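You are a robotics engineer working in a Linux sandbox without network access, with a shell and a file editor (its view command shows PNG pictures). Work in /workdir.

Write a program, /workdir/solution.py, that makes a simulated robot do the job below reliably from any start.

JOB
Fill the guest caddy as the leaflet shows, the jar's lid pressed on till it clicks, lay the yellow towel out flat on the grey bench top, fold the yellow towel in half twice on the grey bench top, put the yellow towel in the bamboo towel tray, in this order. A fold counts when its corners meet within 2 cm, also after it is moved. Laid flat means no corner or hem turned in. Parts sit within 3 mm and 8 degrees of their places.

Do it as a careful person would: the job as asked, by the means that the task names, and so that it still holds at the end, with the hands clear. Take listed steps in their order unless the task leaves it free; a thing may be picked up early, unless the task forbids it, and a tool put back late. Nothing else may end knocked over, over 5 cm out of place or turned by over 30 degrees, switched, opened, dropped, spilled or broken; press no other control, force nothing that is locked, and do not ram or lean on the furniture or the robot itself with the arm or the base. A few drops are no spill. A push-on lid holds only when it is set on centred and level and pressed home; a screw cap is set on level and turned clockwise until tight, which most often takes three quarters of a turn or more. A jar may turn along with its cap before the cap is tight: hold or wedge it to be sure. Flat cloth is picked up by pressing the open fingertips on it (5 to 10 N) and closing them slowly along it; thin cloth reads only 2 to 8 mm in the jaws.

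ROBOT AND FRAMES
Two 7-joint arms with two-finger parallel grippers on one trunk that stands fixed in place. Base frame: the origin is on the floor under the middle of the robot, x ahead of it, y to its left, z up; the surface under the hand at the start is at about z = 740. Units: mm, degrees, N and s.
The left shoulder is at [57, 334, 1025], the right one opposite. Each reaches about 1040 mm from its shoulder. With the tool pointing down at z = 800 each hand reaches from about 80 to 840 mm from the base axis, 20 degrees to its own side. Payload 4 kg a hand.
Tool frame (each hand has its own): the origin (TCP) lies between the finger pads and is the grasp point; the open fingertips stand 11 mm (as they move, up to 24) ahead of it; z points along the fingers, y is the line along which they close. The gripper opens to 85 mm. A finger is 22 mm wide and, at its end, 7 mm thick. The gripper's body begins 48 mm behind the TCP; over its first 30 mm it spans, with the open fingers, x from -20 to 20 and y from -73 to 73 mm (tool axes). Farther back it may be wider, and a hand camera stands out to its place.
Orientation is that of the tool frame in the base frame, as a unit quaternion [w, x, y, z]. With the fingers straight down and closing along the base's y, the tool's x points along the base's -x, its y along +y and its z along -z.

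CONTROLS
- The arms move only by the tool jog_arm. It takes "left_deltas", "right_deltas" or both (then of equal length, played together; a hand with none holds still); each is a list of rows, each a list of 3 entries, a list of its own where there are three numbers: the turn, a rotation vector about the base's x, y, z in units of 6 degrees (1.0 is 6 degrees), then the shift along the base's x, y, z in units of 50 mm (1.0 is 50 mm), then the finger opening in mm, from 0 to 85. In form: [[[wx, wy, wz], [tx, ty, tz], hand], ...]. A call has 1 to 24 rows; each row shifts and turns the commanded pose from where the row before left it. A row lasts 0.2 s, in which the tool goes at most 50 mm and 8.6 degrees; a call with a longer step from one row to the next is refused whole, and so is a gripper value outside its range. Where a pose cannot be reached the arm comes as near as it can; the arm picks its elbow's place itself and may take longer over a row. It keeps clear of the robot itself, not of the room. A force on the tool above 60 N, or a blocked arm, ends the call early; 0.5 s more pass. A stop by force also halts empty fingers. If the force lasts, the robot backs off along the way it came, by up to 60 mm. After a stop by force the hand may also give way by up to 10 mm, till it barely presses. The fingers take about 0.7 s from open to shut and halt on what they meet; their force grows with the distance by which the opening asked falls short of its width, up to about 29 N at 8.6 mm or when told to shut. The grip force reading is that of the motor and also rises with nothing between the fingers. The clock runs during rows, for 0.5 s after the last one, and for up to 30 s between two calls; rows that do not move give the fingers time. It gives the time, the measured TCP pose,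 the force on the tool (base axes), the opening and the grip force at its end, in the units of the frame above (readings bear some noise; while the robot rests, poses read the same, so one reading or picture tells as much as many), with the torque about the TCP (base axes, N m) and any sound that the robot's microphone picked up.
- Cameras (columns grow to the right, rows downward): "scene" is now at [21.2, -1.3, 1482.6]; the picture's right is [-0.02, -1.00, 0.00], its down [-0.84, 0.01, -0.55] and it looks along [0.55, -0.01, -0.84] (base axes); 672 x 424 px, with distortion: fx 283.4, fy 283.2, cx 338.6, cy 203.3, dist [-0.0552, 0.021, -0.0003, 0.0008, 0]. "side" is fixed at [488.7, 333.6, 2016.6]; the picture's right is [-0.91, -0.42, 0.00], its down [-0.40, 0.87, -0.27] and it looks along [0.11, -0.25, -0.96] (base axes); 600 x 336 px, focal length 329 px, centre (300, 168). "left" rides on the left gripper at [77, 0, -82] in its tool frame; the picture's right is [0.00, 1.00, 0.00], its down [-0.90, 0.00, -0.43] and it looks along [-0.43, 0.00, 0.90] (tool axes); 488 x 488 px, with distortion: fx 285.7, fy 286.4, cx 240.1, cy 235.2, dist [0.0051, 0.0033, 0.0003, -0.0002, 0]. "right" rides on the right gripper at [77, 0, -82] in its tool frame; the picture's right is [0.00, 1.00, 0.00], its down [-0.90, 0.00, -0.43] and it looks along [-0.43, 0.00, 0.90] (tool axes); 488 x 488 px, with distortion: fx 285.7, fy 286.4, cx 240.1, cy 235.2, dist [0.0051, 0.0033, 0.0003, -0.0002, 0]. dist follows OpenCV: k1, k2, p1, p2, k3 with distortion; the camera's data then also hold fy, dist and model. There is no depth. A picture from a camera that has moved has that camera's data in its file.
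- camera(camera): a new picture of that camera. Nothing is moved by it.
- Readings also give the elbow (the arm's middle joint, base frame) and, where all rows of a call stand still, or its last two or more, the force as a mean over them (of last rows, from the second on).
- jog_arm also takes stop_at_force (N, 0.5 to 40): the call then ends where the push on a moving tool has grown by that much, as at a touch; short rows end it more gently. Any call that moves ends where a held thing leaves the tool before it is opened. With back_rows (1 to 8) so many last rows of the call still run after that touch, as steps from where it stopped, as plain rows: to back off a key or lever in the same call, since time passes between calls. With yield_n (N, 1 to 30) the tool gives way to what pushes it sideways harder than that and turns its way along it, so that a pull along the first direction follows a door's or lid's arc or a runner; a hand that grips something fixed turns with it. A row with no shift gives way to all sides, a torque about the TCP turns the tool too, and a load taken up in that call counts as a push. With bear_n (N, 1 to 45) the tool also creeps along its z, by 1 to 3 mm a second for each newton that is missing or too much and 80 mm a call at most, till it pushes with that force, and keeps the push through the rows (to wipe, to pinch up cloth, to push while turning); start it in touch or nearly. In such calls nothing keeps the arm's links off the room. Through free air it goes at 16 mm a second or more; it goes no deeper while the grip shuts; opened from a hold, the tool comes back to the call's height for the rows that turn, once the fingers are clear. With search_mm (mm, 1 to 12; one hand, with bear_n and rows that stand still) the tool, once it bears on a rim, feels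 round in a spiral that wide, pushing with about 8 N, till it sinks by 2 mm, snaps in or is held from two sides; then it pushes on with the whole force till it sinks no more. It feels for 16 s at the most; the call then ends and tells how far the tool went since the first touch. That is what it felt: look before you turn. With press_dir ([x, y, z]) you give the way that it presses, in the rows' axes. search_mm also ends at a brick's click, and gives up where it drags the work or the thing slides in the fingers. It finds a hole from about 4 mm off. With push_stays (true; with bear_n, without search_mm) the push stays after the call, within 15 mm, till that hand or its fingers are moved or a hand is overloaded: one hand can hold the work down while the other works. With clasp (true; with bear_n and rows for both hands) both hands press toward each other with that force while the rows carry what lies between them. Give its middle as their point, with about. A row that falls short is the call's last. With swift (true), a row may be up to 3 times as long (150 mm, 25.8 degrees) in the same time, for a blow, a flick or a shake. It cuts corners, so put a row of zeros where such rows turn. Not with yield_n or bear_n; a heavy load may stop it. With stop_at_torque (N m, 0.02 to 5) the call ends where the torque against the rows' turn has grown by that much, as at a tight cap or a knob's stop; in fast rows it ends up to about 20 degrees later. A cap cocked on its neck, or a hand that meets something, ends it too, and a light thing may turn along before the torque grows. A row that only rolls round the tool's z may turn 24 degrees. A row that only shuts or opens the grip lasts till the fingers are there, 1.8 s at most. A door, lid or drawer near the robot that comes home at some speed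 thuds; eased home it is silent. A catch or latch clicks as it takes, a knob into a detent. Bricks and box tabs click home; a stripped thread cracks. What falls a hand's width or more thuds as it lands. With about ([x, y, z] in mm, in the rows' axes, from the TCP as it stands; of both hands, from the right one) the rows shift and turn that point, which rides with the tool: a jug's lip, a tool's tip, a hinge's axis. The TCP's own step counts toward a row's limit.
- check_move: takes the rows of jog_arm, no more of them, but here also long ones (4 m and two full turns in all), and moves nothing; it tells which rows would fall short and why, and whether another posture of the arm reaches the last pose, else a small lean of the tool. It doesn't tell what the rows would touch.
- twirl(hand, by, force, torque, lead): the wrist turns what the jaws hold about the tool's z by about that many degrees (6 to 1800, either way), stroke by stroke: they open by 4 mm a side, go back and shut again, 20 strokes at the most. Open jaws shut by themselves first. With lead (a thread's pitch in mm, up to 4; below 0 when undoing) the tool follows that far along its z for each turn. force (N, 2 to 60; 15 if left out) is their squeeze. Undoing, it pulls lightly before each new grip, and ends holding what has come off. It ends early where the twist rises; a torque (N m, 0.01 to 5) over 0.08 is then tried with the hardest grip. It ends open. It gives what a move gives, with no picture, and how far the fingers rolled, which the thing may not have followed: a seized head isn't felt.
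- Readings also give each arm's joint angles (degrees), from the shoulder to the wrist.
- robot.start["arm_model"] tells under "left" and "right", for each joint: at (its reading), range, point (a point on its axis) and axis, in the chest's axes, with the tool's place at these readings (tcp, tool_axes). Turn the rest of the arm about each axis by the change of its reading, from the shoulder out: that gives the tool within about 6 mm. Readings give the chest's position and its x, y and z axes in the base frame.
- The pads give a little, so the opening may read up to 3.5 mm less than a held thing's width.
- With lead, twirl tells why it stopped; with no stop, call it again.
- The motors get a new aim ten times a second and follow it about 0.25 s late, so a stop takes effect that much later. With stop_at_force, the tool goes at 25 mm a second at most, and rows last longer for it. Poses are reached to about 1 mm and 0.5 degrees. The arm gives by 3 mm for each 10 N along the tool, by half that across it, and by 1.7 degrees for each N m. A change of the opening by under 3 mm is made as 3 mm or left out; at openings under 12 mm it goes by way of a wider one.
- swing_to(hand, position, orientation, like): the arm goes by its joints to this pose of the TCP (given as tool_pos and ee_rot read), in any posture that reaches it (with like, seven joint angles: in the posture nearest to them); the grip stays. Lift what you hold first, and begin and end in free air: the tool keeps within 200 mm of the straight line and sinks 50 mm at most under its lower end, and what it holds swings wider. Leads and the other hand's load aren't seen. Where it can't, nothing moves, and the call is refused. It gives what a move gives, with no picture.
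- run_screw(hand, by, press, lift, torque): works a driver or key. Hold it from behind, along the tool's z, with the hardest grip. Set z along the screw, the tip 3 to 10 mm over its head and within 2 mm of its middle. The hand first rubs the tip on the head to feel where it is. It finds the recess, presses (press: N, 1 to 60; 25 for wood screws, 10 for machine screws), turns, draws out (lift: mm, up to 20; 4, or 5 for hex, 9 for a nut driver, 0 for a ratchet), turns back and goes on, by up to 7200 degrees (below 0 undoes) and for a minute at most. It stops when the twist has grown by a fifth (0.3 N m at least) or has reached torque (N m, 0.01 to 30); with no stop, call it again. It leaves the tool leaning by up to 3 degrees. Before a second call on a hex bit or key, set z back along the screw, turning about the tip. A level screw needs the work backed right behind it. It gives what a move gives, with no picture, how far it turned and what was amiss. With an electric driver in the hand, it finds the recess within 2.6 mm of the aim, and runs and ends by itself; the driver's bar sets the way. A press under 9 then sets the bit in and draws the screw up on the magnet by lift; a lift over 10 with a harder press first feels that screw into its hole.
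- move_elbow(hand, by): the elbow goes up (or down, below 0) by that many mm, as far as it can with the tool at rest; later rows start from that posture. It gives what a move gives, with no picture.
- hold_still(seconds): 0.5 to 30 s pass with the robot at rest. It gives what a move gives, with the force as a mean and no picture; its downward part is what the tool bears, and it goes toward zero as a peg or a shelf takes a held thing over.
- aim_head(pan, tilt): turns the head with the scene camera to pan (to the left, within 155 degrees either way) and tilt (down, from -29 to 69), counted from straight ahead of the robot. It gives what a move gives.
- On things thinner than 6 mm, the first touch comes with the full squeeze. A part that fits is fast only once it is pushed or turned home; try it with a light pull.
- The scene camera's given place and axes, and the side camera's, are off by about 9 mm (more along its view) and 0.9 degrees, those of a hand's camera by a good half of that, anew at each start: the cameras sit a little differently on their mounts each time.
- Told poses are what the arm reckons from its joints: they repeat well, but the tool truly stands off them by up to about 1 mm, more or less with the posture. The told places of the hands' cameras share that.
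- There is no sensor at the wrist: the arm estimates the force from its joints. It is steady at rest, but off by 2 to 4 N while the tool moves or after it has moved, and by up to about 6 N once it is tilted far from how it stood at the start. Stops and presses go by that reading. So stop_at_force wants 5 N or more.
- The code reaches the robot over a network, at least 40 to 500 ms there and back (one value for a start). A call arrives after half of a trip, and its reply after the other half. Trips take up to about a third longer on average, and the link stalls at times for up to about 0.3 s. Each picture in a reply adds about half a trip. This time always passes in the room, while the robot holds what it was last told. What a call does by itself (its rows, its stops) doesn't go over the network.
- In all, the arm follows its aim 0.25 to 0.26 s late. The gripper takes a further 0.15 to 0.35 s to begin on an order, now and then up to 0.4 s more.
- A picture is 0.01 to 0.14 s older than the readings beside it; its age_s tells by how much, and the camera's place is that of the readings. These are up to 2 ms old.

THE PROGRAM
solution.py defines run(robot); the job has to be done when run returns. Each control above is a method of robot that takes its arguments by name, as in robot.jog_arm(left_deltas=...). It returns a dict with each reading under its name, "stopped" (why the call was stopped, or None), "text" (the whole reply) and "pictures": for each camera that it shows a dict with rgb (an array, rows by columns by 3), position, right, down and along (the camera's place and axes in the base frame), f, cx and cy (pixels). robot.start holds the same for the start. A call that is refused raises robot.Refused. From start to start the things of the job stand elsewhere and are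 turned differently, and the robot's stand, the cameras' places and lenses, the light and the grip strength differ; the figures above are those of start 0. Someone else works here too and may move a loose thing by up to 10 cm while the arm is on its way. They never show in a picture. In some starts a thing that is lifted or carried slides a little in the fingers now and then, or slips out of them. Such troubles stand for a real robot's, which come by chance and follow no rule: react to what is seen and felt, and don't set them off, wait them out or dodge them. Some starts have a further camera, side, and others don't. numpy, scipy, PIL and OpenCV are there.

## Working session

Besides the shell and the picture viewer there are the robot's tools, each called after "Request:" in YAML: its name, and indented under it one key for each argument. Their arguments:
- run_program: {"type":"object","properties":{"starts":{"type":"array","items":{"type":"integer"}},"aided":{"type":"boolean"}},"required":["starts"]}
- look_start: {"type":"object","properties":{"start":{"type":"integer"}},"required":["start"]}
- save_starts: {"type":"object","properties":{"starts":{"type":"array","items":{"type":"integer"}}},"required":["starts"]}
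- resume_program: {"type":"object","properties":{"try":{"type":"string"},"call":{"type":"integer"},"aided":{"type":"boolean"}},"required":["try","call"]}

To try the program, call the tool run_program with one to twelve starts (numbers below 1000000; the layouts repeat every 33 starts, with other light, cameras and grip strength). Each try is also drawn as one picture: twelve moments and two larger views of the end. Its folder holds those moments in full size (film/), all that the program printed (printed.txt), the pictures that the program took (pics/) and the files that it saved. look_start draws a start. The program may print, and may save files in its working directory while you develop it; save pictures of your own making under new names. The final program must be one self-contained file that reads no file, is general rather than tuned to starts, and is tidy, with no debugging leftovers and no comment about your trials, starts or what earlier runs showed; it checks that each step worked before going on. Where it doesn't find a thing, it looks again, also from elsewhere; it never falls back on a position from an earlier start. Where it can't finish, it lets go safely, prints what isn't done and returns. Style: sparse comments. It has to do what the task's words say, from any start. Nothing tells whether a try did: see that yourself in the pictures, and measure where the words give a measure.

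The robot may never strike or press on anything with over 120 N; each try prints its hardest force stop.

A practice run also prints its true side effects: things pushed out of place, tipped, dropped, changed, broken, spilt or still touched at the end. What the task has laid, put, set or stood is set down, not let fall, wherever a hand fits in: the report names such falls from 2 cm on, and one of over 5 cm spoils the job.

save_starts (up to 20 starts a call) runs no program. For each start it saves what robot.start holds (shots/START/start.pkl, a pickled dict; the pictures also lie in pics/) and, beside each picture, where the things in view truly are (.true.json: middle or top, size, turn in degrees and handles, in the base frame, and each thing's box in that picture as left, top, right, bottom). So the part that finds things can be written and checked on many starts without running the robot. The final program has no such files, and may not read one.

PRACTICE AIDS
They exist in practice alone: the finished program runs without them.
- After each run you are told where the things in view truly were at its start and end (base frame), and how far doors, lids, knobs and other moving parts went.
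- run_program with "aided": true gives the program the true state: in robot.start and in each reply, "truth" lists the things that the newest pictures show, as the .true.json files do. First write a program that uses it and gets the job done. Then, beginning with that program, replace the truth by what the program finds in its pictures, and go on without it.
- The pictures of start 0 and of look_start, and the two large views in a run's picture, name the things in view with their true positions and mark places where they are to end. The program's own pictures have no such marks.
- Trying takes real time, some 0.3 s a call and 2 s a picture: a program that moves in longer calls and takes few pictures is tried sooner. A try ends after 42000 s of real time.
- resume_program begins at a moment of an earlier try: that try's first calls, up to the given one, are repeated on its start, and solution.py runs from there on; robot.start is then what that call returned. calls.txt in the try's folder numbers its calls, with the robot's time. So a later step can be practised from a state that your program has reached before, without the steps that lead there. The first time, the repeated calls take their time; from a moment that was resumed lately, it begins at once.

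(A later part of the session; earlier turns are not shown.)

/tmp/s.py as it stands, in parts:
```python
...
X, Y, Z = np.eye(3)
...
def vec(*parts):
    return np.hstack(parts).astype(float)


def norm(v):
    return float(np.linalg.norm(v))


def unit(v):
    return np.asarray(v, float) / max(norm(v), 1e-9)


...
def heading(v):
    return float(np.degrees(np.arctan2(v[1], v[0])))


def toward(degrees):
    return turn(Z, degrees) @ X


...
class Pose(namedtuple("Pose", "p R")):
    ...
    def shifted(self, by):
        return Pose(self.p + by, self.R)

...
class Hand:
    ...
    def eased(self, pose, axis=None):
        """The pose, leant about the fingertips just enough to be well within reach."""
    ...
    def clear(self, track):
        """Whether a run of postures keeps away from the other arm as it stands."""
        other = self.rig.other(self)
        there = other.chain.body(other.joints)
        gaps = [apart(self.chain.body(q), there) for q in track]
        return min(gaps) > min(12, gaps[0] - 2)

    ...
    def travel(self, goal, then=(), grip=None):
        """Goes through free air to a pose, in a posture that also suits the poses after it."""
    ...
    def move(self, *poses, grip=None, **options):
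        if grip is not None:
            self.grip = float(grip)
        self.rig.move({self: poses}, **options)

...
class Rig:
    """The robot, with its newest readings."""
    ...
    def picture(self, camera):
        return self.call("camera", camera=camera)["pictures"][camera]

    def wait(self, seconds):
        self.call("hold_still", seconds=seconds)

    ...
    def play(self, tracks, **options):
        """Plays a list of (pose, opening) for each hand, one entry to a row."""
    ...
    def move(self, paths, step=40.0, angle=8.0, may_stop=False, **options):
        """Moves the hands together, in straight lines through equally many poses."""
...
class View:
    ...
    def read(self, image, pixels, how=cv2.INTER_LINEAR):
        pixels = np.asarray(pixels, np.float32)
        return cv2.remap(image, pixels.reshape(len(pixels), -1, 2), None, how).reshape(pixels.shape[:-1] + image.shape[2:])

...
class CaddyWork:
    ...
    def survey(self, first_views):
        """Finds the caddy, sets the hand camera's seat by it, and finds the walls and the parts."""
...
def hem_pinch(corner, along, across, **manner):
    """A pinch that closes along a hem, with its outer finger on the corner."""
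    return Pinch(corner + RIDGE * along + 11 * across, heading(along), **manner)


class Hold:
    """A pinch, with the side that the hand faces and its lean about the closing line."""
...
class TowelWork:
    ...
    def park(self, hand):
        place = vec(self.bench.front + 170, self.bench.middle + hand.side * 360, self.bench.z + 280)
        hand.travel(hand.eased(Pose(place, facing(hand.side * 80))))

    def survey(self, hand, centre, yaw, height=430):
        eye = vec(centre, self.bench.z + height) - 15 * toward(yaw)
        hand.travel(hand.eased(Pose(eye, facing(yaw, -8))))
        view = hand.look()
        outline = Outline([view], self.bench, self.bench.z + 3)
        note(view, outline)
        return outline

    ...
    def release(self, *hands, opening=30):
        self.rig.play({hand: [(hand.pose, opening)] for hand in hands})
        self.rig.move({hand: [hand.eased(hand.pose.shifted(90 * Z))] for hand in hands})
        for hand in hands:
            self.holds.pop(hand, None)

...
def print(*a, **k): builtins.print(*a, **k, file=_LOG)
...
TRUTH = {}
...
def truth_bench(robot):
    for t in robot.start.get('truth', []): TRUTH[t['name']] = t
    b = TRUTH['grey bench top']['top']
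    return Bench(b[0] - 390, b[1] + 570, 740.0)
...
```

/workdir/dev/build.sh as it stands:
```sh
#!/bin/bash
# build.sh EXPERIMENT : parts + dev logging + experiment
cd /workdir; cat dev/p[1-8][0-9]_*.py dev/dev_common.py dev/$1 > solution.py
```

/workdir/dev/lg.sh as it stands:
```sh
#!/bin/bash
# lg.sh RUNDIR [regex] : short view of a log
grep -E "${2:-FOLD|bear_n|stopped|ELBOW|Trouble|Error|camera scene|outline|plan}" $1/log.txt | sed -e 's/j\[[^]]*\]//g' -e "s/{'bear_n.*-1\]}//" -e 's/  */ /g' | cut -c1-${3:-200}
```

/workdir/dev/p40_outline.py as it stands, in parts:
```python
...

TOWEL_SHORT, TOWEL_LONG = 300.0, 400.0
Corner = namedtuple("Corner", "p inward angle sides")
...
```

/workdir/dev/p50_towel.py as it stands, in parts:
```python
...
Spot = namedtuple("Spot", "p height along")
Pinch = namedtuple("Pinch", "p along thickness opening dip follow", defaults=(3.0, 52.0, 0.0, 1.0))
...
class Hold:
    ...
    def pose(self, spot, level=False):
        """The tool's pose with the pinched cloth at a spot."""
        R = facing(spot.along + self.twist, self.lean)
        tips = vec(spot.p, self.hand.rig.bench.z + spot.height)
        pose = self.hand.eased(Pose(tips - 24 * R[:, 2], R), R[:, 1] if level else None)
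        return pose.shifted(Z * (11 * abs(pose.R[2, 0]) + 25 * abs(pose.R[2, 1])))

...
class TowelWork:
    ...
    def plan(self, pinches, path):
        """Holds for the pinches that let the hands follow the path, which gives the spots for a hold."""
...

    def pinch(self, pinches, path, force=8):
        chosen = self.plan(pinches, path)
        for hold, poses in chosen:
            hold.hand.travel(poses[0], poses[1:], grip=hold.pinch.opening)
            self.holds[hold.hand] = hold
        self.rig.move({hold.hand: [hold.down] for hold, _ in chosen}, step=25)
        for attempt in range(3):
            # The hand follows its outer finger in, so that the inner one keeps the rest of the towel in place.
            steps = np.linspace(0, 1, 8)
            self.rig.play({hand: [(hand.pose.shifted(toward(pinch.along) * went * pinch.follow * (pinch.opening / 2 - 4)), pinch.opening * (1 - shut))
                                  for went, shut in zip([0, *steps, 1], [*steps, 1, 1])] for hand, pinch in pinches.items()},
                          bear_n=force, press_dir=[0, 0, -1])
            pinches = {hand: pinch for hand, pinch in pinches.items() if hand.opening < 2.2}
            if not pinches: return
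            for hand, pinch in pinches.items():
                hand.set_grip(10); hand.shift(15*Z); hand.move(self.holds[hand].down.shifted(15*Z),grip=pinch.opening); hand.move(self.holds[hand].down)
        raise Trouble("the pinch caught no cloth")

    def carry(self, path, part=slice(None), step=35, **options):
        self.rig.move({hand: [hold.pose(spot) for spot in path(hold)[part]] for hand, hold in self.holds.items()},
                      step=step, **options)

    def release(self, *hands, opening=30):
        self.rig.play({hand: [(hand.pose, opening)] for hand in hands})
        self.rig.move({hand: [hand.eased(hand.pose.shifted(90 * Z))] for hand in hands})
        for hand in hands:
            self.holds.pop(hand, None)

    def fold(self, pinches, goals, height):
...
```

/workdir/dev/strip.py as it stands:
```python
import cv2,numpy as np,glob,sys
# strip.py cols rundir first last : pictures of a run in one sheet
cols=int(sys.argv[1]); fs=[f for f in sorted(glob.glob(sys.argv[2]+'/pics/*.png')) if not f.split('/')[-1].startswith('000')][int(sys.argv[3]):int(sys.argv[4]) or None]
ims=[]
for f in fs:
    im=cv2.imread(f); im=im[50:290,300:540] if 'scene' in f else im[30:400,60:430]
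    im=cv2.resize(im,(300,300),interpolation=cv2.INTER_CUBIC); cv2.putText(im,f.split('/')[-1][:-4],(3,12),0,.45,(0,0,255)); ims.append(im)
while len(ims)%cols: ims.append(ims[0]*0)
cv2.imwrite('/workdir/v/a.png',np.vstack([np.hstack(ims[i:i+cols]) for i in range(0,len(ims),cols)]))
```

View /workdir/v/a.png

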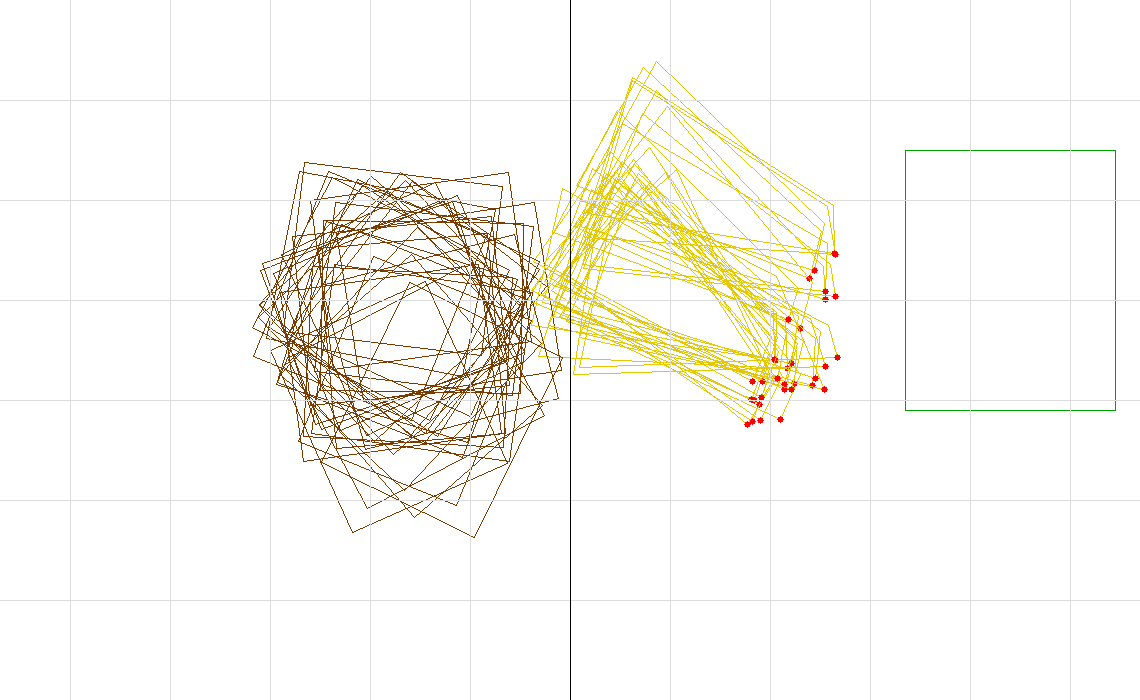

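View /workdir/v/b.png

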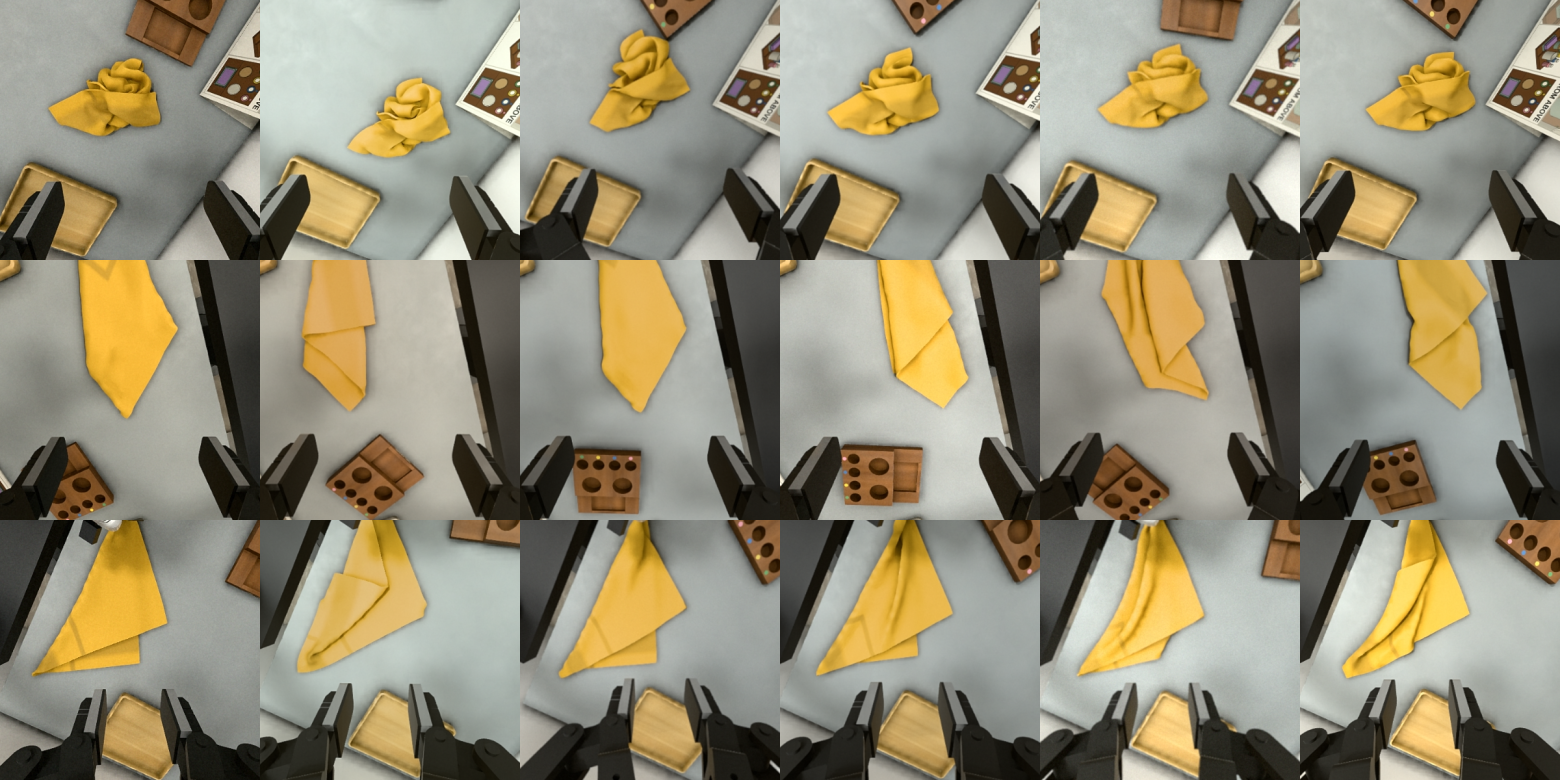

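```bash
cd /workdir; python3 - <<'E'
import re
s=open('dev/p50_towel.py').read()
s=s.replace('''    def pinch(self, pinches, path, force=8):
        chosen = self.plan(pinches, path)
        for hold, poses in chosen:
            hold.hand.travel(poses[0], poses[1:], grip=hold.pinch.opening)
            self.holds[hold.hand] = hold
        self.rig.move({hold.hand: [hold.down] for hold, _ in chosen}, step=25)
''','''    def reach(self, pinches, path):
        chosen = self.plan(pinches, path)
        for hold, poses in chosen:
            hold.hand.travel(poses[0], poses[1:], grip=hold.pinch.opening)
            self.holds[hold.hand] = hold
        self.rig.move({hold.hand: [hold.down] for hold, _ in chosen}, step=25)

    def drag(self, strokes, thickness=3.0, force=5):
        """Presses shut fingers on the cloth and slides it from one point to another."""
        def path(hold):
            return [Spot(strokes[hold.hand][1], thickness, hold.pinch.along)]

        self.reach({hand: Pinch(a, heading(b - a), thickness, 0) for hand, (a, b) in strokes.items()}, path)
        count = int(max(norm(b - a) for a, b in strokes.values()) / 12) + 1
        self.rig.play({hand: [(hand.pose.shifted(vec(b - a, 0) * t), 0) for t in (0, 0, *np.linspace(0, 1, count + 1))]
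                       for hand, (a, b) in strokes.items()}, bear_n=force, press_dir=[0, 0, -1])
        self.withdraw(*strokes)

    def withdraw(self, *hands):
        self.rig.move({hand: [hand.pose.shifted(30 * Z), hand.eased(hand.pose.shifted(90 * Z))] for hand in hands})
        for hand in hands:
            self.holds.pop(hand, None)

    def pinch(self, pinches, path, force=8):
        self.reach(pinches, path)
''')
s=s.replace('''        self.rig.move({hand: [hand.eased(hand.pose.shifted(90 * Z))] for hand in hands})
        for hand in hands:
            self.holds.pop(hand, None)
''','''        self.withdraw(*hands)
''')
open('dev/p50_towel.py','w').write(s)
s=open('dev/p40_outline.py').read().replace('300.0, 400.0','294.0, 392.0'); open('dev/p40_outline.py','w').write(s)
E
cat > dev/x9.py <<'E'
SHOW_TOWEL=True
def corners(): return np.array(TRUTH['yellow towel']['own_corners'],float)[:,:2]
@guarded
def run(robot):
    rig=Rig(robot); b=rig.bench=truth_bench(robot); L,R=rig.hands
    w=TowelWork(rig,b.middle-170)
    c=np.array([[685,-29],[714,-322],[324,-359],[295,-66.]])
    u=unit(c[2]-c[3]); v=unit(c[0]-c[3])
    w.drag({L:(c[3]+22*u+22*v,vec(262,-55)),R:(c[2]-22*u+22*v,vec(262,-305))}); rig.picture('scene')
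    c=corners() if 'V' not in os.environ else np.array([[632,-33],[632,-327],[240,-327],[240,-33.]])
    u=unit(c[2]-c[3]); v=unit(c[0]-c[3])
    w.drag({L:(c[0]+22*u-22*v,vec(665,-42)),R:(c[1]-22*u-22*v,vec(665,-292))}); rig.picture('scene')
E
dev/build.sh x9.py; V=0 N=11 python3 dev/mock.py 11 | cut -c1-200
```

```text
wall clock 1798587753.7904863
   plan 2.5 [('right', 90, 0), ('left', -90, 0)]
#1 jog_a t=0.0 w=1  r [ 343.7 -334.5  849.4] j[ -9  18 -13 131  11  33  58] F[0. 0. 0.] o3.5  
#2 jog_a t=0.0 w=1  l [319.1 -85.8 849. ] j[ 48  38 -16  93  13  50  49] F[0. 0. 0.] o3.5  
#3 jog_a t=0.0 w=1  l [318.8 -85.5 769.1] j[ 49  46 -14  97  15  39  47] F[0. 0. 0.] o3.5 r [ 343.2 -334.1  769.6] j[ -3  31  -5 136  18  14  51] F[0. 0. 0.] o3.5  
   !!!!! LIMIT right -5.16370451653691
#4 jog_a t=0.0 w=1 {'bear_n': 5, 'press_dir': [0, 0, -1]} l [261.7 -54.6 769.1] j[ 53  41 -13 108  16  32  42] F[0. 0. 0.] o3.5 r [ 261.5 -304.4  769.8] j[ 11  29   2 150  17   2  44] F[0. 0. 0.] o3.5
   !!!!! LIMIT right -3.347296509561488
#5 jog_a t=0.0 w=1  l [261.2 -54.2 859.2] j[ 50  31 -17 104  12  46  45] F[0. 0. 0.] o3.5 r [ 264.8 -303.9  859.5] j[ -3  14 -15 136   7  40  53] F[0. 0. 0.] o3.5  
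#6 camera scene ('[[636, 6, 743], [538, -87, 754], [489, -192, 744], [680, -18, 766]]', 0.25, 801.0)
   plan 0.2 [('right', 90, 0), ('left', 90, 0)]
#7 jog_a t=0.0 w=1  r [ 609.7 -304.6  849.1] j[ 16  44  24  81 -20  59 -64] F[0. 0. 0.] o3.5  
#8 jog_a t=0.0 w=1  l [610. -55. 849.] j[33 61 -4 43  4 76 40] F[0. 0. 0.] o3.5  
#9 jog_a t=0.0 w=1  l [609.7 -54.8 769. ] j[33 65 -4 48  4 67 40] F[0. 0. 0.] o3.5 r [ 609.6 -305.1  769. ] j[ 15  51  22  84 -22  49 -62] F[0. 0. 0.] o3.5  
#10 jog_a t=0.0 w=1 {'bear_n': 5, 'press_dir': [0, 0, -1]} l [664.2 -41.4 769. ] j[31 73 -4 29  4 77 44] F[0. 0. 0.] o3.5 r [ 664.4 -292.1  769. ] j[ 14  57  22  70 -22  57 -66] F[0. 0. 0.] o3.5  
#11 jog_a t=0.0 w=1  l [662.  -40.1 858.7] j[30 63 -4 36  4 77 44] F[0. 0. 0.] o3.5 r [ 663.5 -292.4  859.2] j[ 15  50  24  66 -20  68 -68] F[0. 0. 0.] o3.5  
#12 camera scene ('[[636, 6, 743], [538, -87, 754], [489, -192, 744], [680, -18, 766]]', 0.25, 801.0)
1.3138599395751953
```

```bash
cd /workdir; python3 - <<'E'
s=open('dev/p50_towel.py').read()
a=s.index("        count = int(max(norm(b - a)"); b=s.index("        self.withdraw(*strokes)")
s=s[:a]+'''        self.carry(path, step=10, bear_n=force, press_dir=[0, 0, -1])
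'''+s[b:]
s=s.replace("return [Spot(strokes[hold.hand][1], thickness, hold.pinch.along)]","return [Spot(p, thickness + 2, hold.pinch.along) for p in np.linspace(*strokes[hold.hand], 4)[1:]]")
open('dev/p50_towel.py','w').write(s)
E
dev/build.sh x9.py; V=0 N=11 python3 dev/mock.py 11 | grep -E "LIMIT|ARMS|plan|Error"
```

```text
   plan 2.5 [('right', 90, 0), ('left', -90, 0)]
   plan 0.2 [('right', 90, 0), ('left', 90, 0)]
```

Request:
resume_program:
  try: "008_start11"
  call: 46
  aided: true

```text
start 11: the program ran to its end; ended at 132 s after 12 calls; force stops 0; side effects: none; picture: runs/018_start11/film.png
truly, at the start (base frame, mm): walnut guest caddy middle [614.0, 190.0, 753.0], turned -112.0 degrees; green shampoo bottle middle [730.0, 430.0, 786.0], turned -86.0 degrees; yellow conditioner bottle middle [723.0, 519.0, 786.0], turned -86.0 degrees; blue shower gel bottle middle [733.0, 385.0, 786.0], turned -86.0 degrees; pink body milk bottle middle [727.0, 475.0, 786.0], turned -86.0 degrees; cotton pad jar middle [655.0, 494.0, 769.0], turned -86.0 degrees; white tumbler middle [662.0, 399.0, 785.0], turned -86.0 degrees; guest soap dish middle [523.0, 472.0, 754.0], turned -86.0 degrees; lavender soap bar middle [588.0, 484.0, 758.0], turned -86.0 degrees; wooden jar lid middle [592.0, 394.0, 754.0], turned -86.0 degrees; yellow towel middle [622.0, -98.0, 762.0], its own corners [[636.0, 6.0, 743.0], [538.0, -87.0, 754.0], [489.0, -192.0, 744.0], [680.0, -18.0, 766.0]], 25% lying open; grey bench top top [600.0, -10.0, 740.0], turned -90.0 degrees; bamboo towel tray top [630.0, -450.0, 746.0], turned -90.0 degrees; cream toiletries tray middle [624.0, 442.0, 746.0], turned -86.0 degrees
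truly, at the end (base frame, mm): walnut guest caddy middle [614.0, 190.0, 753.0], turned -112.0 degrees; green shampoo bottle middle [730.0, 430.0, 786.0], turned -86.0 degrees; yellow conditioner bottle middle [723.0, 519.0, 786.0], turned -86.0 degrees; blue shower gel bottle middle [733.0, 385.0, 786.0], turned -86.0 degrees; pink body milk bottle middle [727.0, 475.0, 786.0], turned -86.0 degrees; cotton pad jar middle [655.0, 494.0, 769.0], turned -86.0 degrees; white tumbler middle [662.0, 399.0, 785.0], turned -86.0 degrees; guest soap dish middle [523.0, 472.0, 754.0], turned -86.0 degrees; lavender soap bar middle [588.0, 484.0, 758.0], turned -86.0 degrees; wooden jar lid middle [592.0, 394.0, 754.0], turned -86.0 degrees; yellow towel middle [485.0, -171.0, 743.0], its own corners [[685.0, -21.0, 745.0], [687.0, -315.0, 743.0], [289.0, -322.0, 743.0], [288.0, -27.0, 753.0]], 100% lying open; grey bench top top [600.0, -10.0, 740.0], turned -90.0 degrees; bamboo towel tray top [630.0, -450.0, 746.0], turned -90.0 degrees; bamboo towel tray middle [630.0, -450.0, 754.0], turned -90.0 degrees; guest caddy leaflet middle [890.0, 190.0, 873.0], turned -90.0 degrees
```

```bash
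cd /workdir; dev/lg.sh runs/018_start11 'bear|camera' 200; tail -3 runs/018_start11/calls.txt | cut -c1-100; python3 dev/strip.py 3 runs/018_start11 0 0
```

```text
#4 jog_a t=117.3 w=53 l [262.6 -54.6 768. ] F[ 3. -0.4 4.9] o0.0 r [ 269. -304.7 768.2] F[-0.2 -1.7 3.1] o0.0 
#6 camera scene ('[[637, -32, 743], [635, -328, 743], [237, -327, 743], [240, -34, 754]]', 1.0, 754.0)
#10 jog_a t=130.6 w=129 l [664. -41.6 767.8] F[-2.4 0.2 4.8] o0.0 r [ 665.4 -291.8 768.1] F[-2.7 -1.5 7. ] o0.0 
#12 camera scene ('[[685, -21, 745], [687, -315, 743], [289, -322, 743], [288, -27, 753]]', 1.0, 753.0)
56 130.6 s jog_arm
57 131.9 s jog_arm
58 132.1 s camera
```

View /workdir/v/a.png

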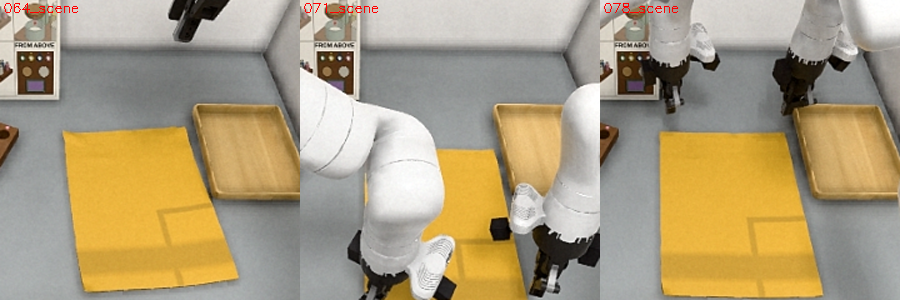

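```bash
cd /workdir; cat > dev/x10.py <<'E'
SHOW_TOWEL=True
def corners(): return np.array(TRUTH['yellow towel']['own_corners'],float)[:,:2]
def arc(w,goals,height):
    def path(hold):
        pinch=hold.pinch; start=pinch.p+22*toward(pinch.along)[:2]; run=goals[hold.hand]-start; n=norm(run)+30
        return [Spot(start+t*run,max(height,12+lift*n),pinch.along) for t,lift in ((0.04,0.12),(0.38,0.38),(0.6,0.38),(0.9,0.14),(1,0))]
    return path
@guarded
def run(robot):
    rig=Rig(robot); b=rig.bench=truth_bench(robot); L,R=rig.hands
    w=TowelWork(rig,b.middle-170)
    c=np.array([[685,-21],[687,-315],[289,-322],[288,-27.]])
    u=unit(c[1]-c[0]); v=unit(c[3]-c[0])
    P={L:hem_pinch(c[0],v,u),R:hem_pinch(c[1],v,-u)}
    path=arc(w,{L:c[3]+12*u-66*v,R:c[2]-12*u-66*v},52)
    w.pinch(P,path); w.carry(path,slice(3),step=25); w.carry(path,slice(3,None),step=20)
    rig.picture('left'); rig.picture('right')
    rig.play({h:[(h.pose,85)] for h in (L,R)})
    rig.picture('left'); rig.picture('right'); rig.wait(1.5); w.withdraw(L,R); rig.picture('left'); rig.picture('right')
E
dev/build.sh x10.py; V=0 N=11 python3 dev/mock.py 11 | grep -E "LIMIT|ARMS|plan|Error"
```

```text
   plan 0.1 [('right', 90, 0), ('left', -90, 0)]
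```

Request:
resume_program:
  try: "018_start11"
  call: 58
  aided: true

```text
start 11: the program ran to its end; ended at 157 s after 15 calls; force stops 0; side effects: none; picture: runs/019_start11/film.png
truly, at the start (base frame, mm): walnut guest caddy middle [614.0, 190.0, 753.0], turned -112.0 degrees; green shampoo bottle middle [730.0, 430.0, 786.0], turned -86.0 degrees; yellow conditioner bottle middle [723.0, 519.0, 786.0], turned -86.0 degrees; blue shower gel bottle middle [733.0, 385.0, 786.0], turned -86.0 degrees; pink body milk bottle middle [727.0, 475.0, 786.0], turned -86.0 degrees; cotton pad jar middle [655.0, 494.0, 769.0], turned -86.0 degrees; white tumbler middle [662.0, 399.0, 785.0], turned -86.0 degrees; guest soap dish middle [523.0, 472.0, 754.0], turned -86.0 degrees; lavender soap bar middle [588.0, 484.0, 758.0], turned -86.0 degrees; wooden jar lid middle [592.0, 394.0, 754.0], turned -86.0 degrees; yellow towel middle [622.0, -98.0, 762.0], its own corners [[636.0, 6.0, 743.0], [538.0, -87.0, 754.0], [489.0, -192.0, 744.0], [680.0, -18.0, 766.0]], 25% lying open; grey bench top top [600.0, -10.0, 740.0], turned -90.0 degrees; bamboo towel tray top [630.0, -450.0, 746.0], turned -90.0 degrees; cream toiletries tray middle [624.0, 442.0, 746.0], turned -86.0 degrees
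truly, at the end (base frame, mm): walnut guest caddy middle [614.0, 190.0, 753.0], turned -112.0 degrees; green shampoo bottle middle [730.0, 430.0, 786.0], turned -86.0 degrees; yellow conditioner bottle middle [723.0, 519.0, 786.0], turned -86.0 degrees; blue shower gel bottle middle [733.0, 385.0, 786.0], turned -86.0 degrees; pink body milk bottle middle [727.0, 475.0, 786.0], turned -86.0 degrees; cotton pad jar middle [655.0, 494.0, 769.0], turned -86.0 degrees; white tumbler middle [662.0, 399.0, 785.0], turned -86.0 degrees; guest soap dish middle [523.0, 472.0, 754.0], turned -86.0 degrees; lavender soap bar middle [588.0, 484.0, 758.0], turned -86.0 degrees; wooden jar lid middle [592.0, 394.0, 754.0], turned -86.0 degrees; yellow towel middle [392.0, -174.0, 747.0], its own corners [[350.0, -24.0, 759.0], [383.0, -319.0, 755.0], [300.0, -327.0, 743.0], [289.0, -32.0, 752.0]], 51% lying open; grey bench top top [600.0, -10.0, 740.0], turned -90.0 degrees; bamboo towel tray top [630.0, -450.0, 746.0], turned -90.0 degrees; bamboo towel tray middle [630.0, -450.0, 754.0], turned -90.0 degrees
```

```bash
cd /workdir; dev/lg.sh runs/019_start11 'bear|camera r' 200; python3 dev/strip.py 6 runs/019_start11 1 0
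```

```text
#4 jog_a t=144.4 w=174 l [632.4 -32.7 767.4] F[-2.1 -0.8 8.8] o6.5 r [ 637.6 -304.3 768.1] F[ 2.8 -1.9 6.9] o4.3 
#8 camera right ('[[366, -28, 778], [366, -319, 777], [300, -327, 743], [289, -32, 754]]', 0.51, 806.0)
#11 camera right ('[[350, -24, 759], [383, -319, 755], [300, -327, 743], [289, -32, 752]]', 0.51, 764.0)
#15 camera right ('[[350, -24, 759], [383, -319, 755], [300, -327, 743], [289, -32, 752]]', 0.51, 764.0)
```

View /workdir/v/a.png

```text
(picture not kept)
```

```bash
cd /workdir; cat > dev/x10.py <<'E'
SHOW_TOWEL=True
def corners(): return np.array(TRUTH['yellow towel']['own_corners'],float)[:,:2]
@guarded
def run(robot):
    rig=Rig(robot); b=rig.bench=truth_bench(robot); L,R=rig.hands
    w=TowelWork(rig,b.middle-170)
    c=np.array([[685,-21],[687,-315],[289,-322],[288,-27.]])
    u=unit(c[1]-c[0]); v=unit(c[3]-c[0])
    P={L:hem_pinch(c[0],v,u),R:hem_pinch(c[1],v,-u)}
    st=[(620,70),(560,250),(520,385),(520,372),(500,335),(440,280),(310,165),(320,150),(390,100),(430,55)]
    path=lambda hold:[Spot(vec(x,-172+hold.hand.side*135),h,180) for x,h in st]
    w.pinch(P,path); w.carry(path,slice(3),step=30); rig.wait(1); rig.picture('scene'); w.carry(path,slice(3,7),step=20); rig.picture('scene')
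    w.carry(path,slice(7,None),step=20)
    rig.picture('left'); rig.picture('right')
    d=corners() if 'V' not in os.environ else c[[0,1,1,0]]-[200,0]
    w.carry(lambda hold:[Spot((d[3] if hold.hand is L else d[2])+[-62,-hold.hand.side*12],h,180) for h in (45,26 if hold.hand is L else 45)],step=10)
    rig.picture('left'); rig.picture('right')
    rig.play({h:[(h.pose,85)] for h in (L,R)})
    rig.picture('left'); rig.picture('right')
E
dev/build.sh x10.py; V=0 N=11 python3 dev/mock.py 11 | grep -E "LIMIT|ARMS|plan|Error"
```

```text
   plan 0.7 [('right', 90, 0), ('left', -90, 0)]
```

Request:
resume_program:
  try: "018_start11"
  call: 58
  aided: true

```text
start 11: the program ran to its end; ended at 164 s after 18 calls; force stops 0; side effects: none; picture: runs/020_start11/film.png
truly, at the start (base frame, mm): walnut guest caddy middle [614.0, 190.0, 753.0], turned -112.0 degrees; green shampoo bottle middle [730.0, 430.0, 786.0], turned -86.0 degrees; yellow conditioner bottle middle [723.0, 519.0, 786.0], turned -86.0 degrees; blue shower gel bottle middle [733.0, 385.0, 786.0], turned -86.0 degrees; pink body milk bottle middle [727.0, 475.0, 786.0], turned -86.0 degrees; cotton pad jar middle [655.0, 494.0, 769.0], turned -86.0 degrees; white tumbler middle [662.0, 399.0, 785.0], turned -86.0 degrees; guest soap dish middle [523.0, 472.0, 754.0], turned -86.0 degrees; lavender soap bar middle [588.0, 484.0, 758.0], turned -86.0 degrees; wooden jar lid middle [592.0, 394.0, 754.0], turned -86.0 degrees; yellow towel middle [622.0, -98.0, 762.0], its own corners [[636.0, 6.0, 743.0], [538.0, -87.0, 754.0], [489.0, -192.0, 744.0], [680.0, -18.0, 766.0]], 25% lying open; grey bench top top [600.0, -10.0, 740.0], turned -90.0 degrees; bamboo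 towel tray top [630.0, -450.0, 746.0], turned -90.0 degrees; cream toiletries tray middle [624.0, 442.0, 746.0], turned -86.0 degrees
truly, at the end (base frame, mm): walnut guest caddy middle [614.0, 190.0, 753.0], turned -112.0 degrees; green shampoo bottle middle [730.0, 430.0, 786.0], turned -86.0 degrees; yellow conditioner bottle middle [723.0, 519.0, 786.0], turned -86.0 degrees; blue shower gel bottle middle [733.0, 385.0, 786.0], turned -86.0 degrees; pink body milk bottle middle [727.0, 475.0, 786.0], turned -86.0 degrees; cotton pad jar middle [655.0, 494.0, 769.0], turned -86.0 degrees; white tumbler middle [662.0, 399.0, 785.0], turned -86.0 degrees; guest soap dish middle [523.0, 472.0, 754.0], turned -86.0 degrees; lavender soap bar middle [588.0, 484.0, 758.0], turned -86.0 degrees; wooden jar lid middle [592.0, 394.0, 754.0], turned -86.0 degrees; yellow towel middle [407.0, -174.0, 748.0], its own corners [[455.0, -28.0, 749.0], [466.0, -323.0, 749.0], [506.0, -323.0, 743.0], [510.0, -26.0, 743.0]], 52% lying open; bamboo towel tray top [630.0, -450.0, 746.0], turned -90.0 degrees; bamboo towel tray middle [630.0, -450.0, 754.0], turned -90.0 degrees
```

```bash
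cd /workdir; dev/lg.sh runs/020_start11 'bear|camera [rs]|Trouble' 200; python3 dev/strip.py 4 runs/020_start11 1 0; tail -8 runs/020_start11/calls.txt | tr '\n' ';'
```

```text
#4 jog_a t=145.0 w=87 l [635.2 -32.5 767.5] F[3.1 0.9 6. ] o6.0 r [ 637.5 -304.9 768.1] F[ 2.8 -1.2 7.3] o4.3 
#7 camera scene ('[[527, -28, 1106], [521, -318, 1100], [507, -319, 768], [492, -28, 775]]', 0.09, 1136.0)
#9 camera scene ('[[322, -28, 890], [314, -318, 887], [506, -323, 743], [510, -26, 743]]', 0.54, 920.0)
#12 camera right ('[[439, -28, 780], [434, -319, 776], [506, -323, 743], [510, -26, 743]]', 0.52, 809.0)
#15 camera right ('[[453, -28, 749], [448, -322, 767], [506, -323, 743], [510, -26, 743]]', 0.52, 800.0)
#18 camera right ('[[455, -28, 749], [466, -323, 749], [506, -323, 743], [510, -26, 743]]', 0.52, 780.0)
69 159.0 s camera;70 159.3 s camera;71 161.1 s jog_arm;72 161.3 s camera;73 161.5 s camera;74 163.3 s jog_arm;75 163.5 s camera;76 163.8 s camera;
```

View /workdir/v/a.png

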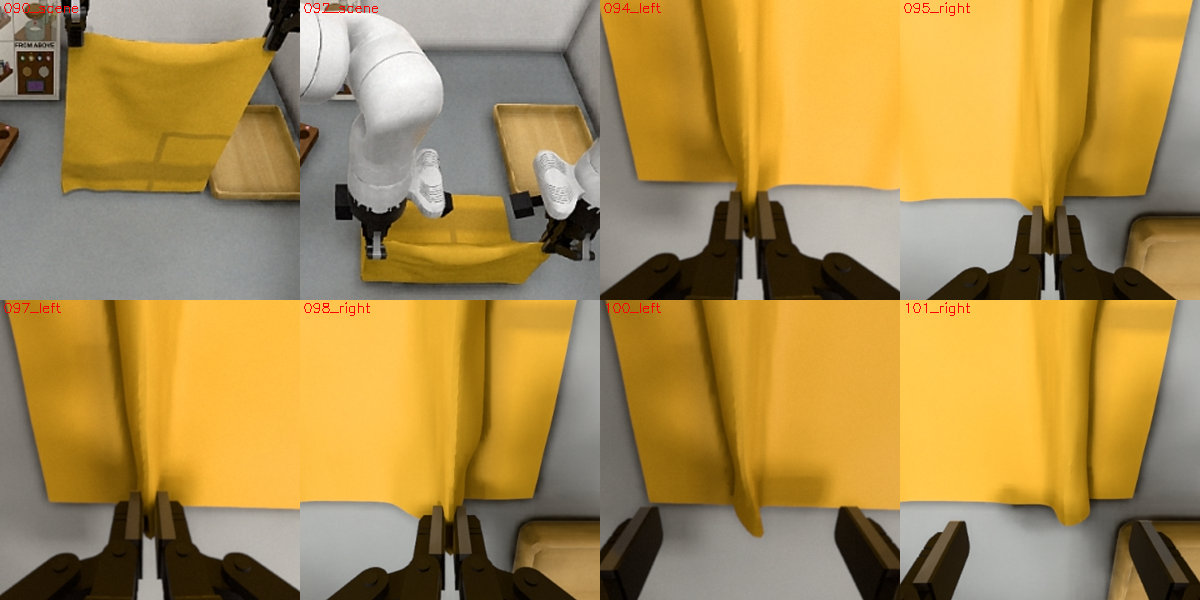

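```bash
cd /workdir; cat > dev/x10.py <<'E'
SHOW_TOWEL=True
def corners(): return np.array(TRUTH['yellow towel']['own_corners'],float)[:,:2]
def wipe(w,tips,goals,lead,thick):
    def at(st): return lambda hold:[Spot(tips[hold.hand]+a*lead+t*(goals[hold.hand]-tips[hold.hand]),thick+h,hold.pinch.along) for a,t,h in st]
    w.carry(at([(0,0,50)]))
    for h in tips: h.grip=0
    w.carry(at([(18,0,50),(18,0,45),(18,0,28)]),step=12)
    w.carry(at([(-12,0,14),(-14,0,6)]),step=12)
    for h in tips: w.rig.picture(h.name)
    w.carry(at([(-14,0,2),(-14,0.05,2),(-14,1,2)]),step=7,bear_n=5,press_dir=[0,0,-1])
    w.carry(at([(-14,1,60)]))
    for h in tips: w.rig.picture(h.name)
@guarded
def run(robot):
    rig=Rig(robot); b=rig.bench=truth_bench(robot); L,R=rig.hands
    w=TowelWork(rig,b.middle-170); mock='V' in os.environ
    d=np.array([[455,-28],[466,-323],[506,-323],[510,-26.]]); x,y=X[:2],Y[:2]
    if not mock:
        w.holds={L:Hold(L,Pinch(d[0],180),-90,0),R:Hold(R,Pinch(d[1],180),90,0)}
        wipe(w,{L:d[0]-14*y,R:d[1]+14*y},{L:d[3]-14*y,R:d[2]+14*y},x,6); w.holds.clear()
        d=corners(); print('FOLD1',d[0]-d[3],d[1]-d[2])
        if max(norm(d[0]-d[3]),norm(d[1]-d[2]))>14: return
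    f=(d[0]+d[3])/2 if not mock else d[3]
    P={L:Pinch(f-20*y-14*x,-90,6,58,6),R:Pinch(f-20*y-178*x,-90,6,58,6)}
    st=[(-70,70),(-90,200),(-70,290),(-70,275),(-85,240),(-130,195),(-225,125),(-215,110),(-165,80),(-140,55)]
    path=lambda hold:[Spot(vec(hold.pinch.p[0],yy),h,-90) for yy,h in st]
    w.pinch(P,path); w.carry(path,slice(3),step=30); rig.wait(1); rig.picture('scene'); w.carry(path,slice(3,7),step=20); rig.picture('scene')
    w.carry(path,slice(7,None),step=20)
    rig.picture('left'); rig.picture('right')
    if not mock: d=corners()
    g=(d[1]+d[2])/2 if not mock else vec(508,-60)
    goals={L:g-14*x,R:g-178*x}; tips={h:p-55*y for h,p in goals.items()}
    w.carry(lambda hold:[Spot(tips[hold.hand]-6*y,h,-90) for h in (55,34)],step=10)
    rig.play({h:[(h.pose,40)] for h in (L,R)})
    rig.picture('left'); rig.picture('right')
    wipe(w,tips,goals,y,16); rig.picture('scene')
E
dev/build.sh x10.py; V=0 N=11 python3 dev/mock.py 11 | grep -E "LIMIT|ARMS|plan|Error|Trouble"
```

```text
   plan 2.6 [('right', 90, 0), ('left', -90, 0)]
```

Request:
resume_program:
  try: "020_start11"
  call: 76
  aided: true

```text
start 11: the program ran to its end; ended at 173 s after 9 calls; force stops 0; side effects: none; picture: runs/021_start11/film.png
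truly, at the start (base frame, mm): walnut guest caddy middle [614.0, 190.0, 753.0], turned -112.0 degrees; green shampoo bottle middle [730.0, 430.0, 786.0], turned -86.0 degrees; yellow conditioner bottle middle [723.0, 519.0, 786.0], turned -86.0 degrees; blue shower gel bottle middle [733.0, 385.0, 786.0], turned -86.0 degrees; pink body milk bottle middle [727.0, 475.0, 786.0], turned -86.0 degrees; cotton pad jar middle [655.0, 494.0, 769.0], turned -86.0 degrees; white tumbler middle [662.0, 399.0, 785.0], turned -86.0 degrees; guest soap dish middle [523.0, 472.0, 754.0], turned -86.0 degrees; lavender soap bar middle [588.0, 484.0, 758.0], turned -86.0 degrees; wooden jar lid middle [592.0, 394.0, 754.0], turned -86.0 degrees; yellow towel middle [622.0, -98.0, 762.0], its own corners [[636.0, 6.0, 743.0], [538.0, -87.0, 754.0], [489.0, -192.0, 744.0], [680.0, -18.0, 766.0]], 25% lying open; grey bench top top [600.0, -10.0, 740.0], turned -90.0 degrees; bamboo towel tray top [630.0, -450.0, 746.0], turned -90.0 degrees; cream toiletries tray middle [624.0, 442.0, 746.0], turned -86.0 degrees
truly, at the end (base frame, mm): walnut guest caddy middle [614.0, 190.0, 753.0], turned -112.0 degrees; green shampoo bottle middle [730.0, 430.0, 786.0], turned -86.0 degrees; yellow conditioner bottle middle [723.0, 519.0, 786.0], turned -86.0 degrees; blue shower gel bottle middle [733.0, 385.0, 786.0], turned -86.0 degrees; pink body milk bottle middle [727.0, 475.0, 786.0], turned -86.0 degrees; cotton pad jar middle [655.0, 494.0, 769.0], turned -86.0 degrees; white tumbler middle [662.0, 399.0, 785.0], turned -86.0 degrees; guest soap dish middle [523.0, 472.0, 754.0], turned -86.0 degrees; lavender soap bar middle [588.0, 484.0, 758.0], turned -86.0 degrees; wooden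 jar lid middle [592.0, 394.0, 754.0], turned -86.0 degrees; yellow towel middle [453.0, -171.0, 747.0], its own corners [[513.0, -29.0, 749.0], [503.0, -325.0, 748.0], [543.0, -325.0, 743.0], [565.0, -30.0, 743.0]], 52% lying open; grey bench top top [600.0, -10.0, 740.0], turned -90.0 degrees; bamboo towel tray top [630.0, -450.0, 746.0], turned -90.0 degrees; bamboo towel tray middle [630.0, -450.0, 754.0], turned -90.0 degrees; guest caddy leaflet middle [890.0, 190.0, 873.0], turned -90.0 degrees
```

```bash
cd /workdir; dev/lg.sh runs/021_start11 'FOLD|bear|camera [rs]|Trouble' 200; python3 dev/strip.py 6 runs/021_start11 1 0; cut -d' ' -f1,4 runs/021_start11/calls.txt | tail -42 | tr '\n' ';'
```

```text
#5 camera right ('[[458, -29, 748], [465, -322, 748], [505, -324, 743], [510, -26, 743]]', 0.52, 772.0)
#6 jog_a t=171.5 w=374 l [496.2 -40.8 771.2] F[-1.8 -1.6 5.9] o0.0 r [ 492.5 -308.7 771.1] F[-2.1 -1.1 4. ] o0.0 
#9 camera right ('[[513, -29, 749], [503, -325, 748], [543, -325, 743], [565, -30, 743]]', 0.52, 771.0)
FOLD1 [-52. 1.] [-40. 0.]
44 jog_arm;45 camera;46 camera;47 jog_arm;48 jog_arm;49 jog_arm;50 jog_arm;51 jog_arm;52 camera;53 jog_arm;54 jog_arm;55 jog_arm;56 jog_arm;57 jog_arm;58 camera;59 jog_arm;60 jog_arm;61 jog_arm;62 jog_arm;63 jog_arm;64 hold_still;65 camera;66 jog_arm;67 camera;68 jog_arm;69 camera;70 camera;71 jog_arm;72 camera;73 camera;74 jog_arm;75 camera;76 camera;77 jog_arm;78 jog_arm;79 jog_arm;80 camera;81 camera;82 jog_arm;83 jog_arm;84 camera;85 camera;
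```

View /workdir/v/a.png

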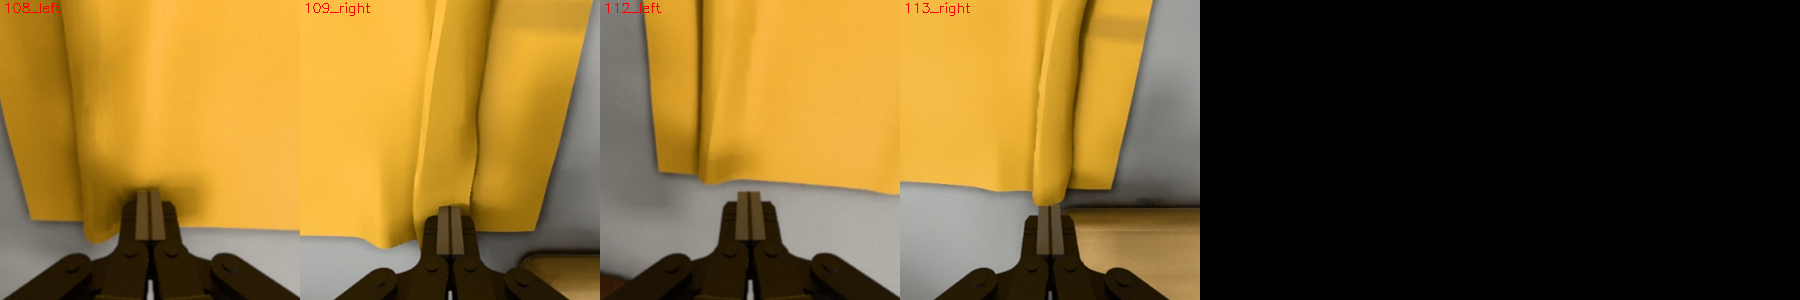

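```bash
cd /workdir; cat > dev/x10.py <<'E'
SHOW_TOWEL=True
def corners(): return np.array(TRUTH['yellow towel']['own_corners'],float)[:,:2]
@guarded
def run(robot):
    rig=Rig(robot); b=rig.bench=truth_bench(robot); L,R=rig.hands
    w=TowelWork(rig,b.middle-170); mock='V' in os.environ; x,y=X[:2],Y[:2]
    c=np.array([[685,-21],[687,-315],[289,-322],[288,-27.]])
    P={L:Pinch((c[0]+c[3])/2-12*y,0,3,60,0,0),R:Pinch((c[1]+c[2])/2+12*y,0,3,60,0,0)}
    st=[(440,120),(300,215),(300,195),(320,160),(365,150),(450,65),(482,24)]
    path=lambda hold:[Spot(vec(xx,-172+hold.hand.side*135),h,0) for xx,h in st]
    w.pinch(P,path); w.carry(path,slice(2),step=30); rig.wait(1); rig.picture('scene'); w.carry(path,slice(2,5),step=15); rig.picture('scene')
    w.carry(path,slice(5,None),step=20); w.release(L,R,opening=60)
    rig.picture('left'); rig.picture('right'); rig.picture('scene')
    d=corners() if not mock else np.array([[310,-25],[310,-320],[310,-320],[310,-25.]]); print('FOLD1',d[3]-d[0],d[2]-d[1])
    l,r=(d[0]+d[3])/2,(d[1]+d[2])/2; m=l+(r-l)*4/9
    P={R:Pinch(m+17*x,-90,6,64,0,0),L:Pinch(m+168*x,-90,6,64,0,0)}
    st=[(-140,100),(-90,185),(-90,165),(-108,130),(-135,118),(-195,55),(-222,30)]
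    path=lambda hold:[Spot(vec(hold.pinch.p[0],yy),h,-90) for yy,h in st]
    w.pinch(P,path,10); w.carry(path,slice(2),step=30); rig.wait(1); rig.picture('left'); rig.picture('right'); w.carry(path,slice(2,5),step=15); rig.picture('right')
    w.carry(path,slice(5,None),step=20); w.release(L,R,opening=60)
    w.park(L); w.survey(R,vec(400,-160),-60,230); d=corners(); print('FOLD2',(d-d[1]).tolist())
E
dev/build.sh x10.py; V=0 N=11 python3 dev/mock.py 11 | grep -E "LIMIT|ARMS|plan|Error|Trouble"
```

```text
   plan 0.9 [('right', -90, 0), ('left', 90, 0)]
   plan 3.5 [('right', 90, 0), ('left', -90, 0)]
    raise Trouble("the towel is not in sight")
Trouble: the towel is not in sight
    raise Trouble("the towel is not in sight")
Trouble: the towel is not in sight
```

Request:
resume_program:
  try: "018_start11"
  call: 58
  aided: true

```text
start 11: the program ran to its end; ended at 202 s after 31 calls; force stops 0; side effects: none; picture: runs/022_start11/film.png
truly, at the start (base frame, mm): walnut guest caddy middle [614.0, 190.0, 753.0], turned -112.0 degrees; green shampoo bottle middle [730.0, 430.0, 786.0], turned -86.0 degrees; yellow conditioner bottle middle [723.0, 519.0, 786.0], turned -86.0 degrees; blue shower gel bottle middle [733.0, 385.0, 786.0], turned -86.0 degrees; pink body milk bottle middle [727.0, 475.0, 786.0], turned -86.0 degrees; cotton pad jar middle [655.0, 494.0, 769.0], turned -86.0 degrees; white tumbler middle [662.0, 399.0, 785.0], turned -86.0 degrees; guest soap dish middle [523.0, 472.0, 754.0], turned -86.0 degrees; lavender soap bar middle [588.0, 484.0, 758.0], turned -86.0 degrees; wooden jar lid middle [592.0, 394.0, 754.0], turned -86.0 degrees; yellow towel middle [622.0, -98.0, 762.0], its own corners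 [[636.0, 6.0, 743.0], [538.0, -87.0, 754.0], [489.0, -192.0, 744.0], [680.0, -18.0, 766.0]], 25% lying open; grey bench top top [600.0, -10.0, 740.0], turned -90.0 degrees; bamboo towel tray top [630.0, -450.0, 746.0], turned -90.0 degrees; cream toiletries tray middle [624.0, 442.0, 746.0], turned -86.0 degrees
truly, at the end (base frame, mm): walnut guest caddy middle [614.0, 190.0, 753.0], turned -112.0 degrees; green shampoo bottle middle [730.0, 430.0, 786.0], turned -86.0 degrees; yellow conditioner bottle middle [723.0, 519.0, 786.0], turned -86.0 degrees; blue shower gel bottle middle [733.0, 385.0, 786.0], turned -86.0 degrees; pink body milk bottle middle [727.0, 475.0, 786.0], turned -86.0 degrees; cotton pad jar middle [655.0, 494.0, 769.0], turned -86.0 degrees; white tumbler middle [662.0, 399.0, 785.0], turned -86.0 degrees; guest soap dish middle [523.0, 472.0, 754.0], turned -86.0 degrees; lavender soap bar middle [588.0, 484.0, 758.0], turned -86.0 degrees; wooden jar lid middle [592.0, 394.0, 754.0], turned -86.0 degrees; yellow towel middle [403.0, -184.0, 755.0], its own corners [[310.0, -116.0, 753.0], [326.0, -110.0, 743.0], [312.0, -122.0, 743.0], [299.0, -127.0, 767.0]], 26% lying open; grey bench top top [600.0, -10.0, 740.0], turned -90.0 degrees; bamboo towel tray top [630.0, -450.0, 746.0], turned -90.0 degrees; cream toiletries tray middle [624.0, 442.0, 746.0], turned -86.0 degrees; bamboo towel tray middle [630.0, -450.0, 754.0], turned -90.0 degrees
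```

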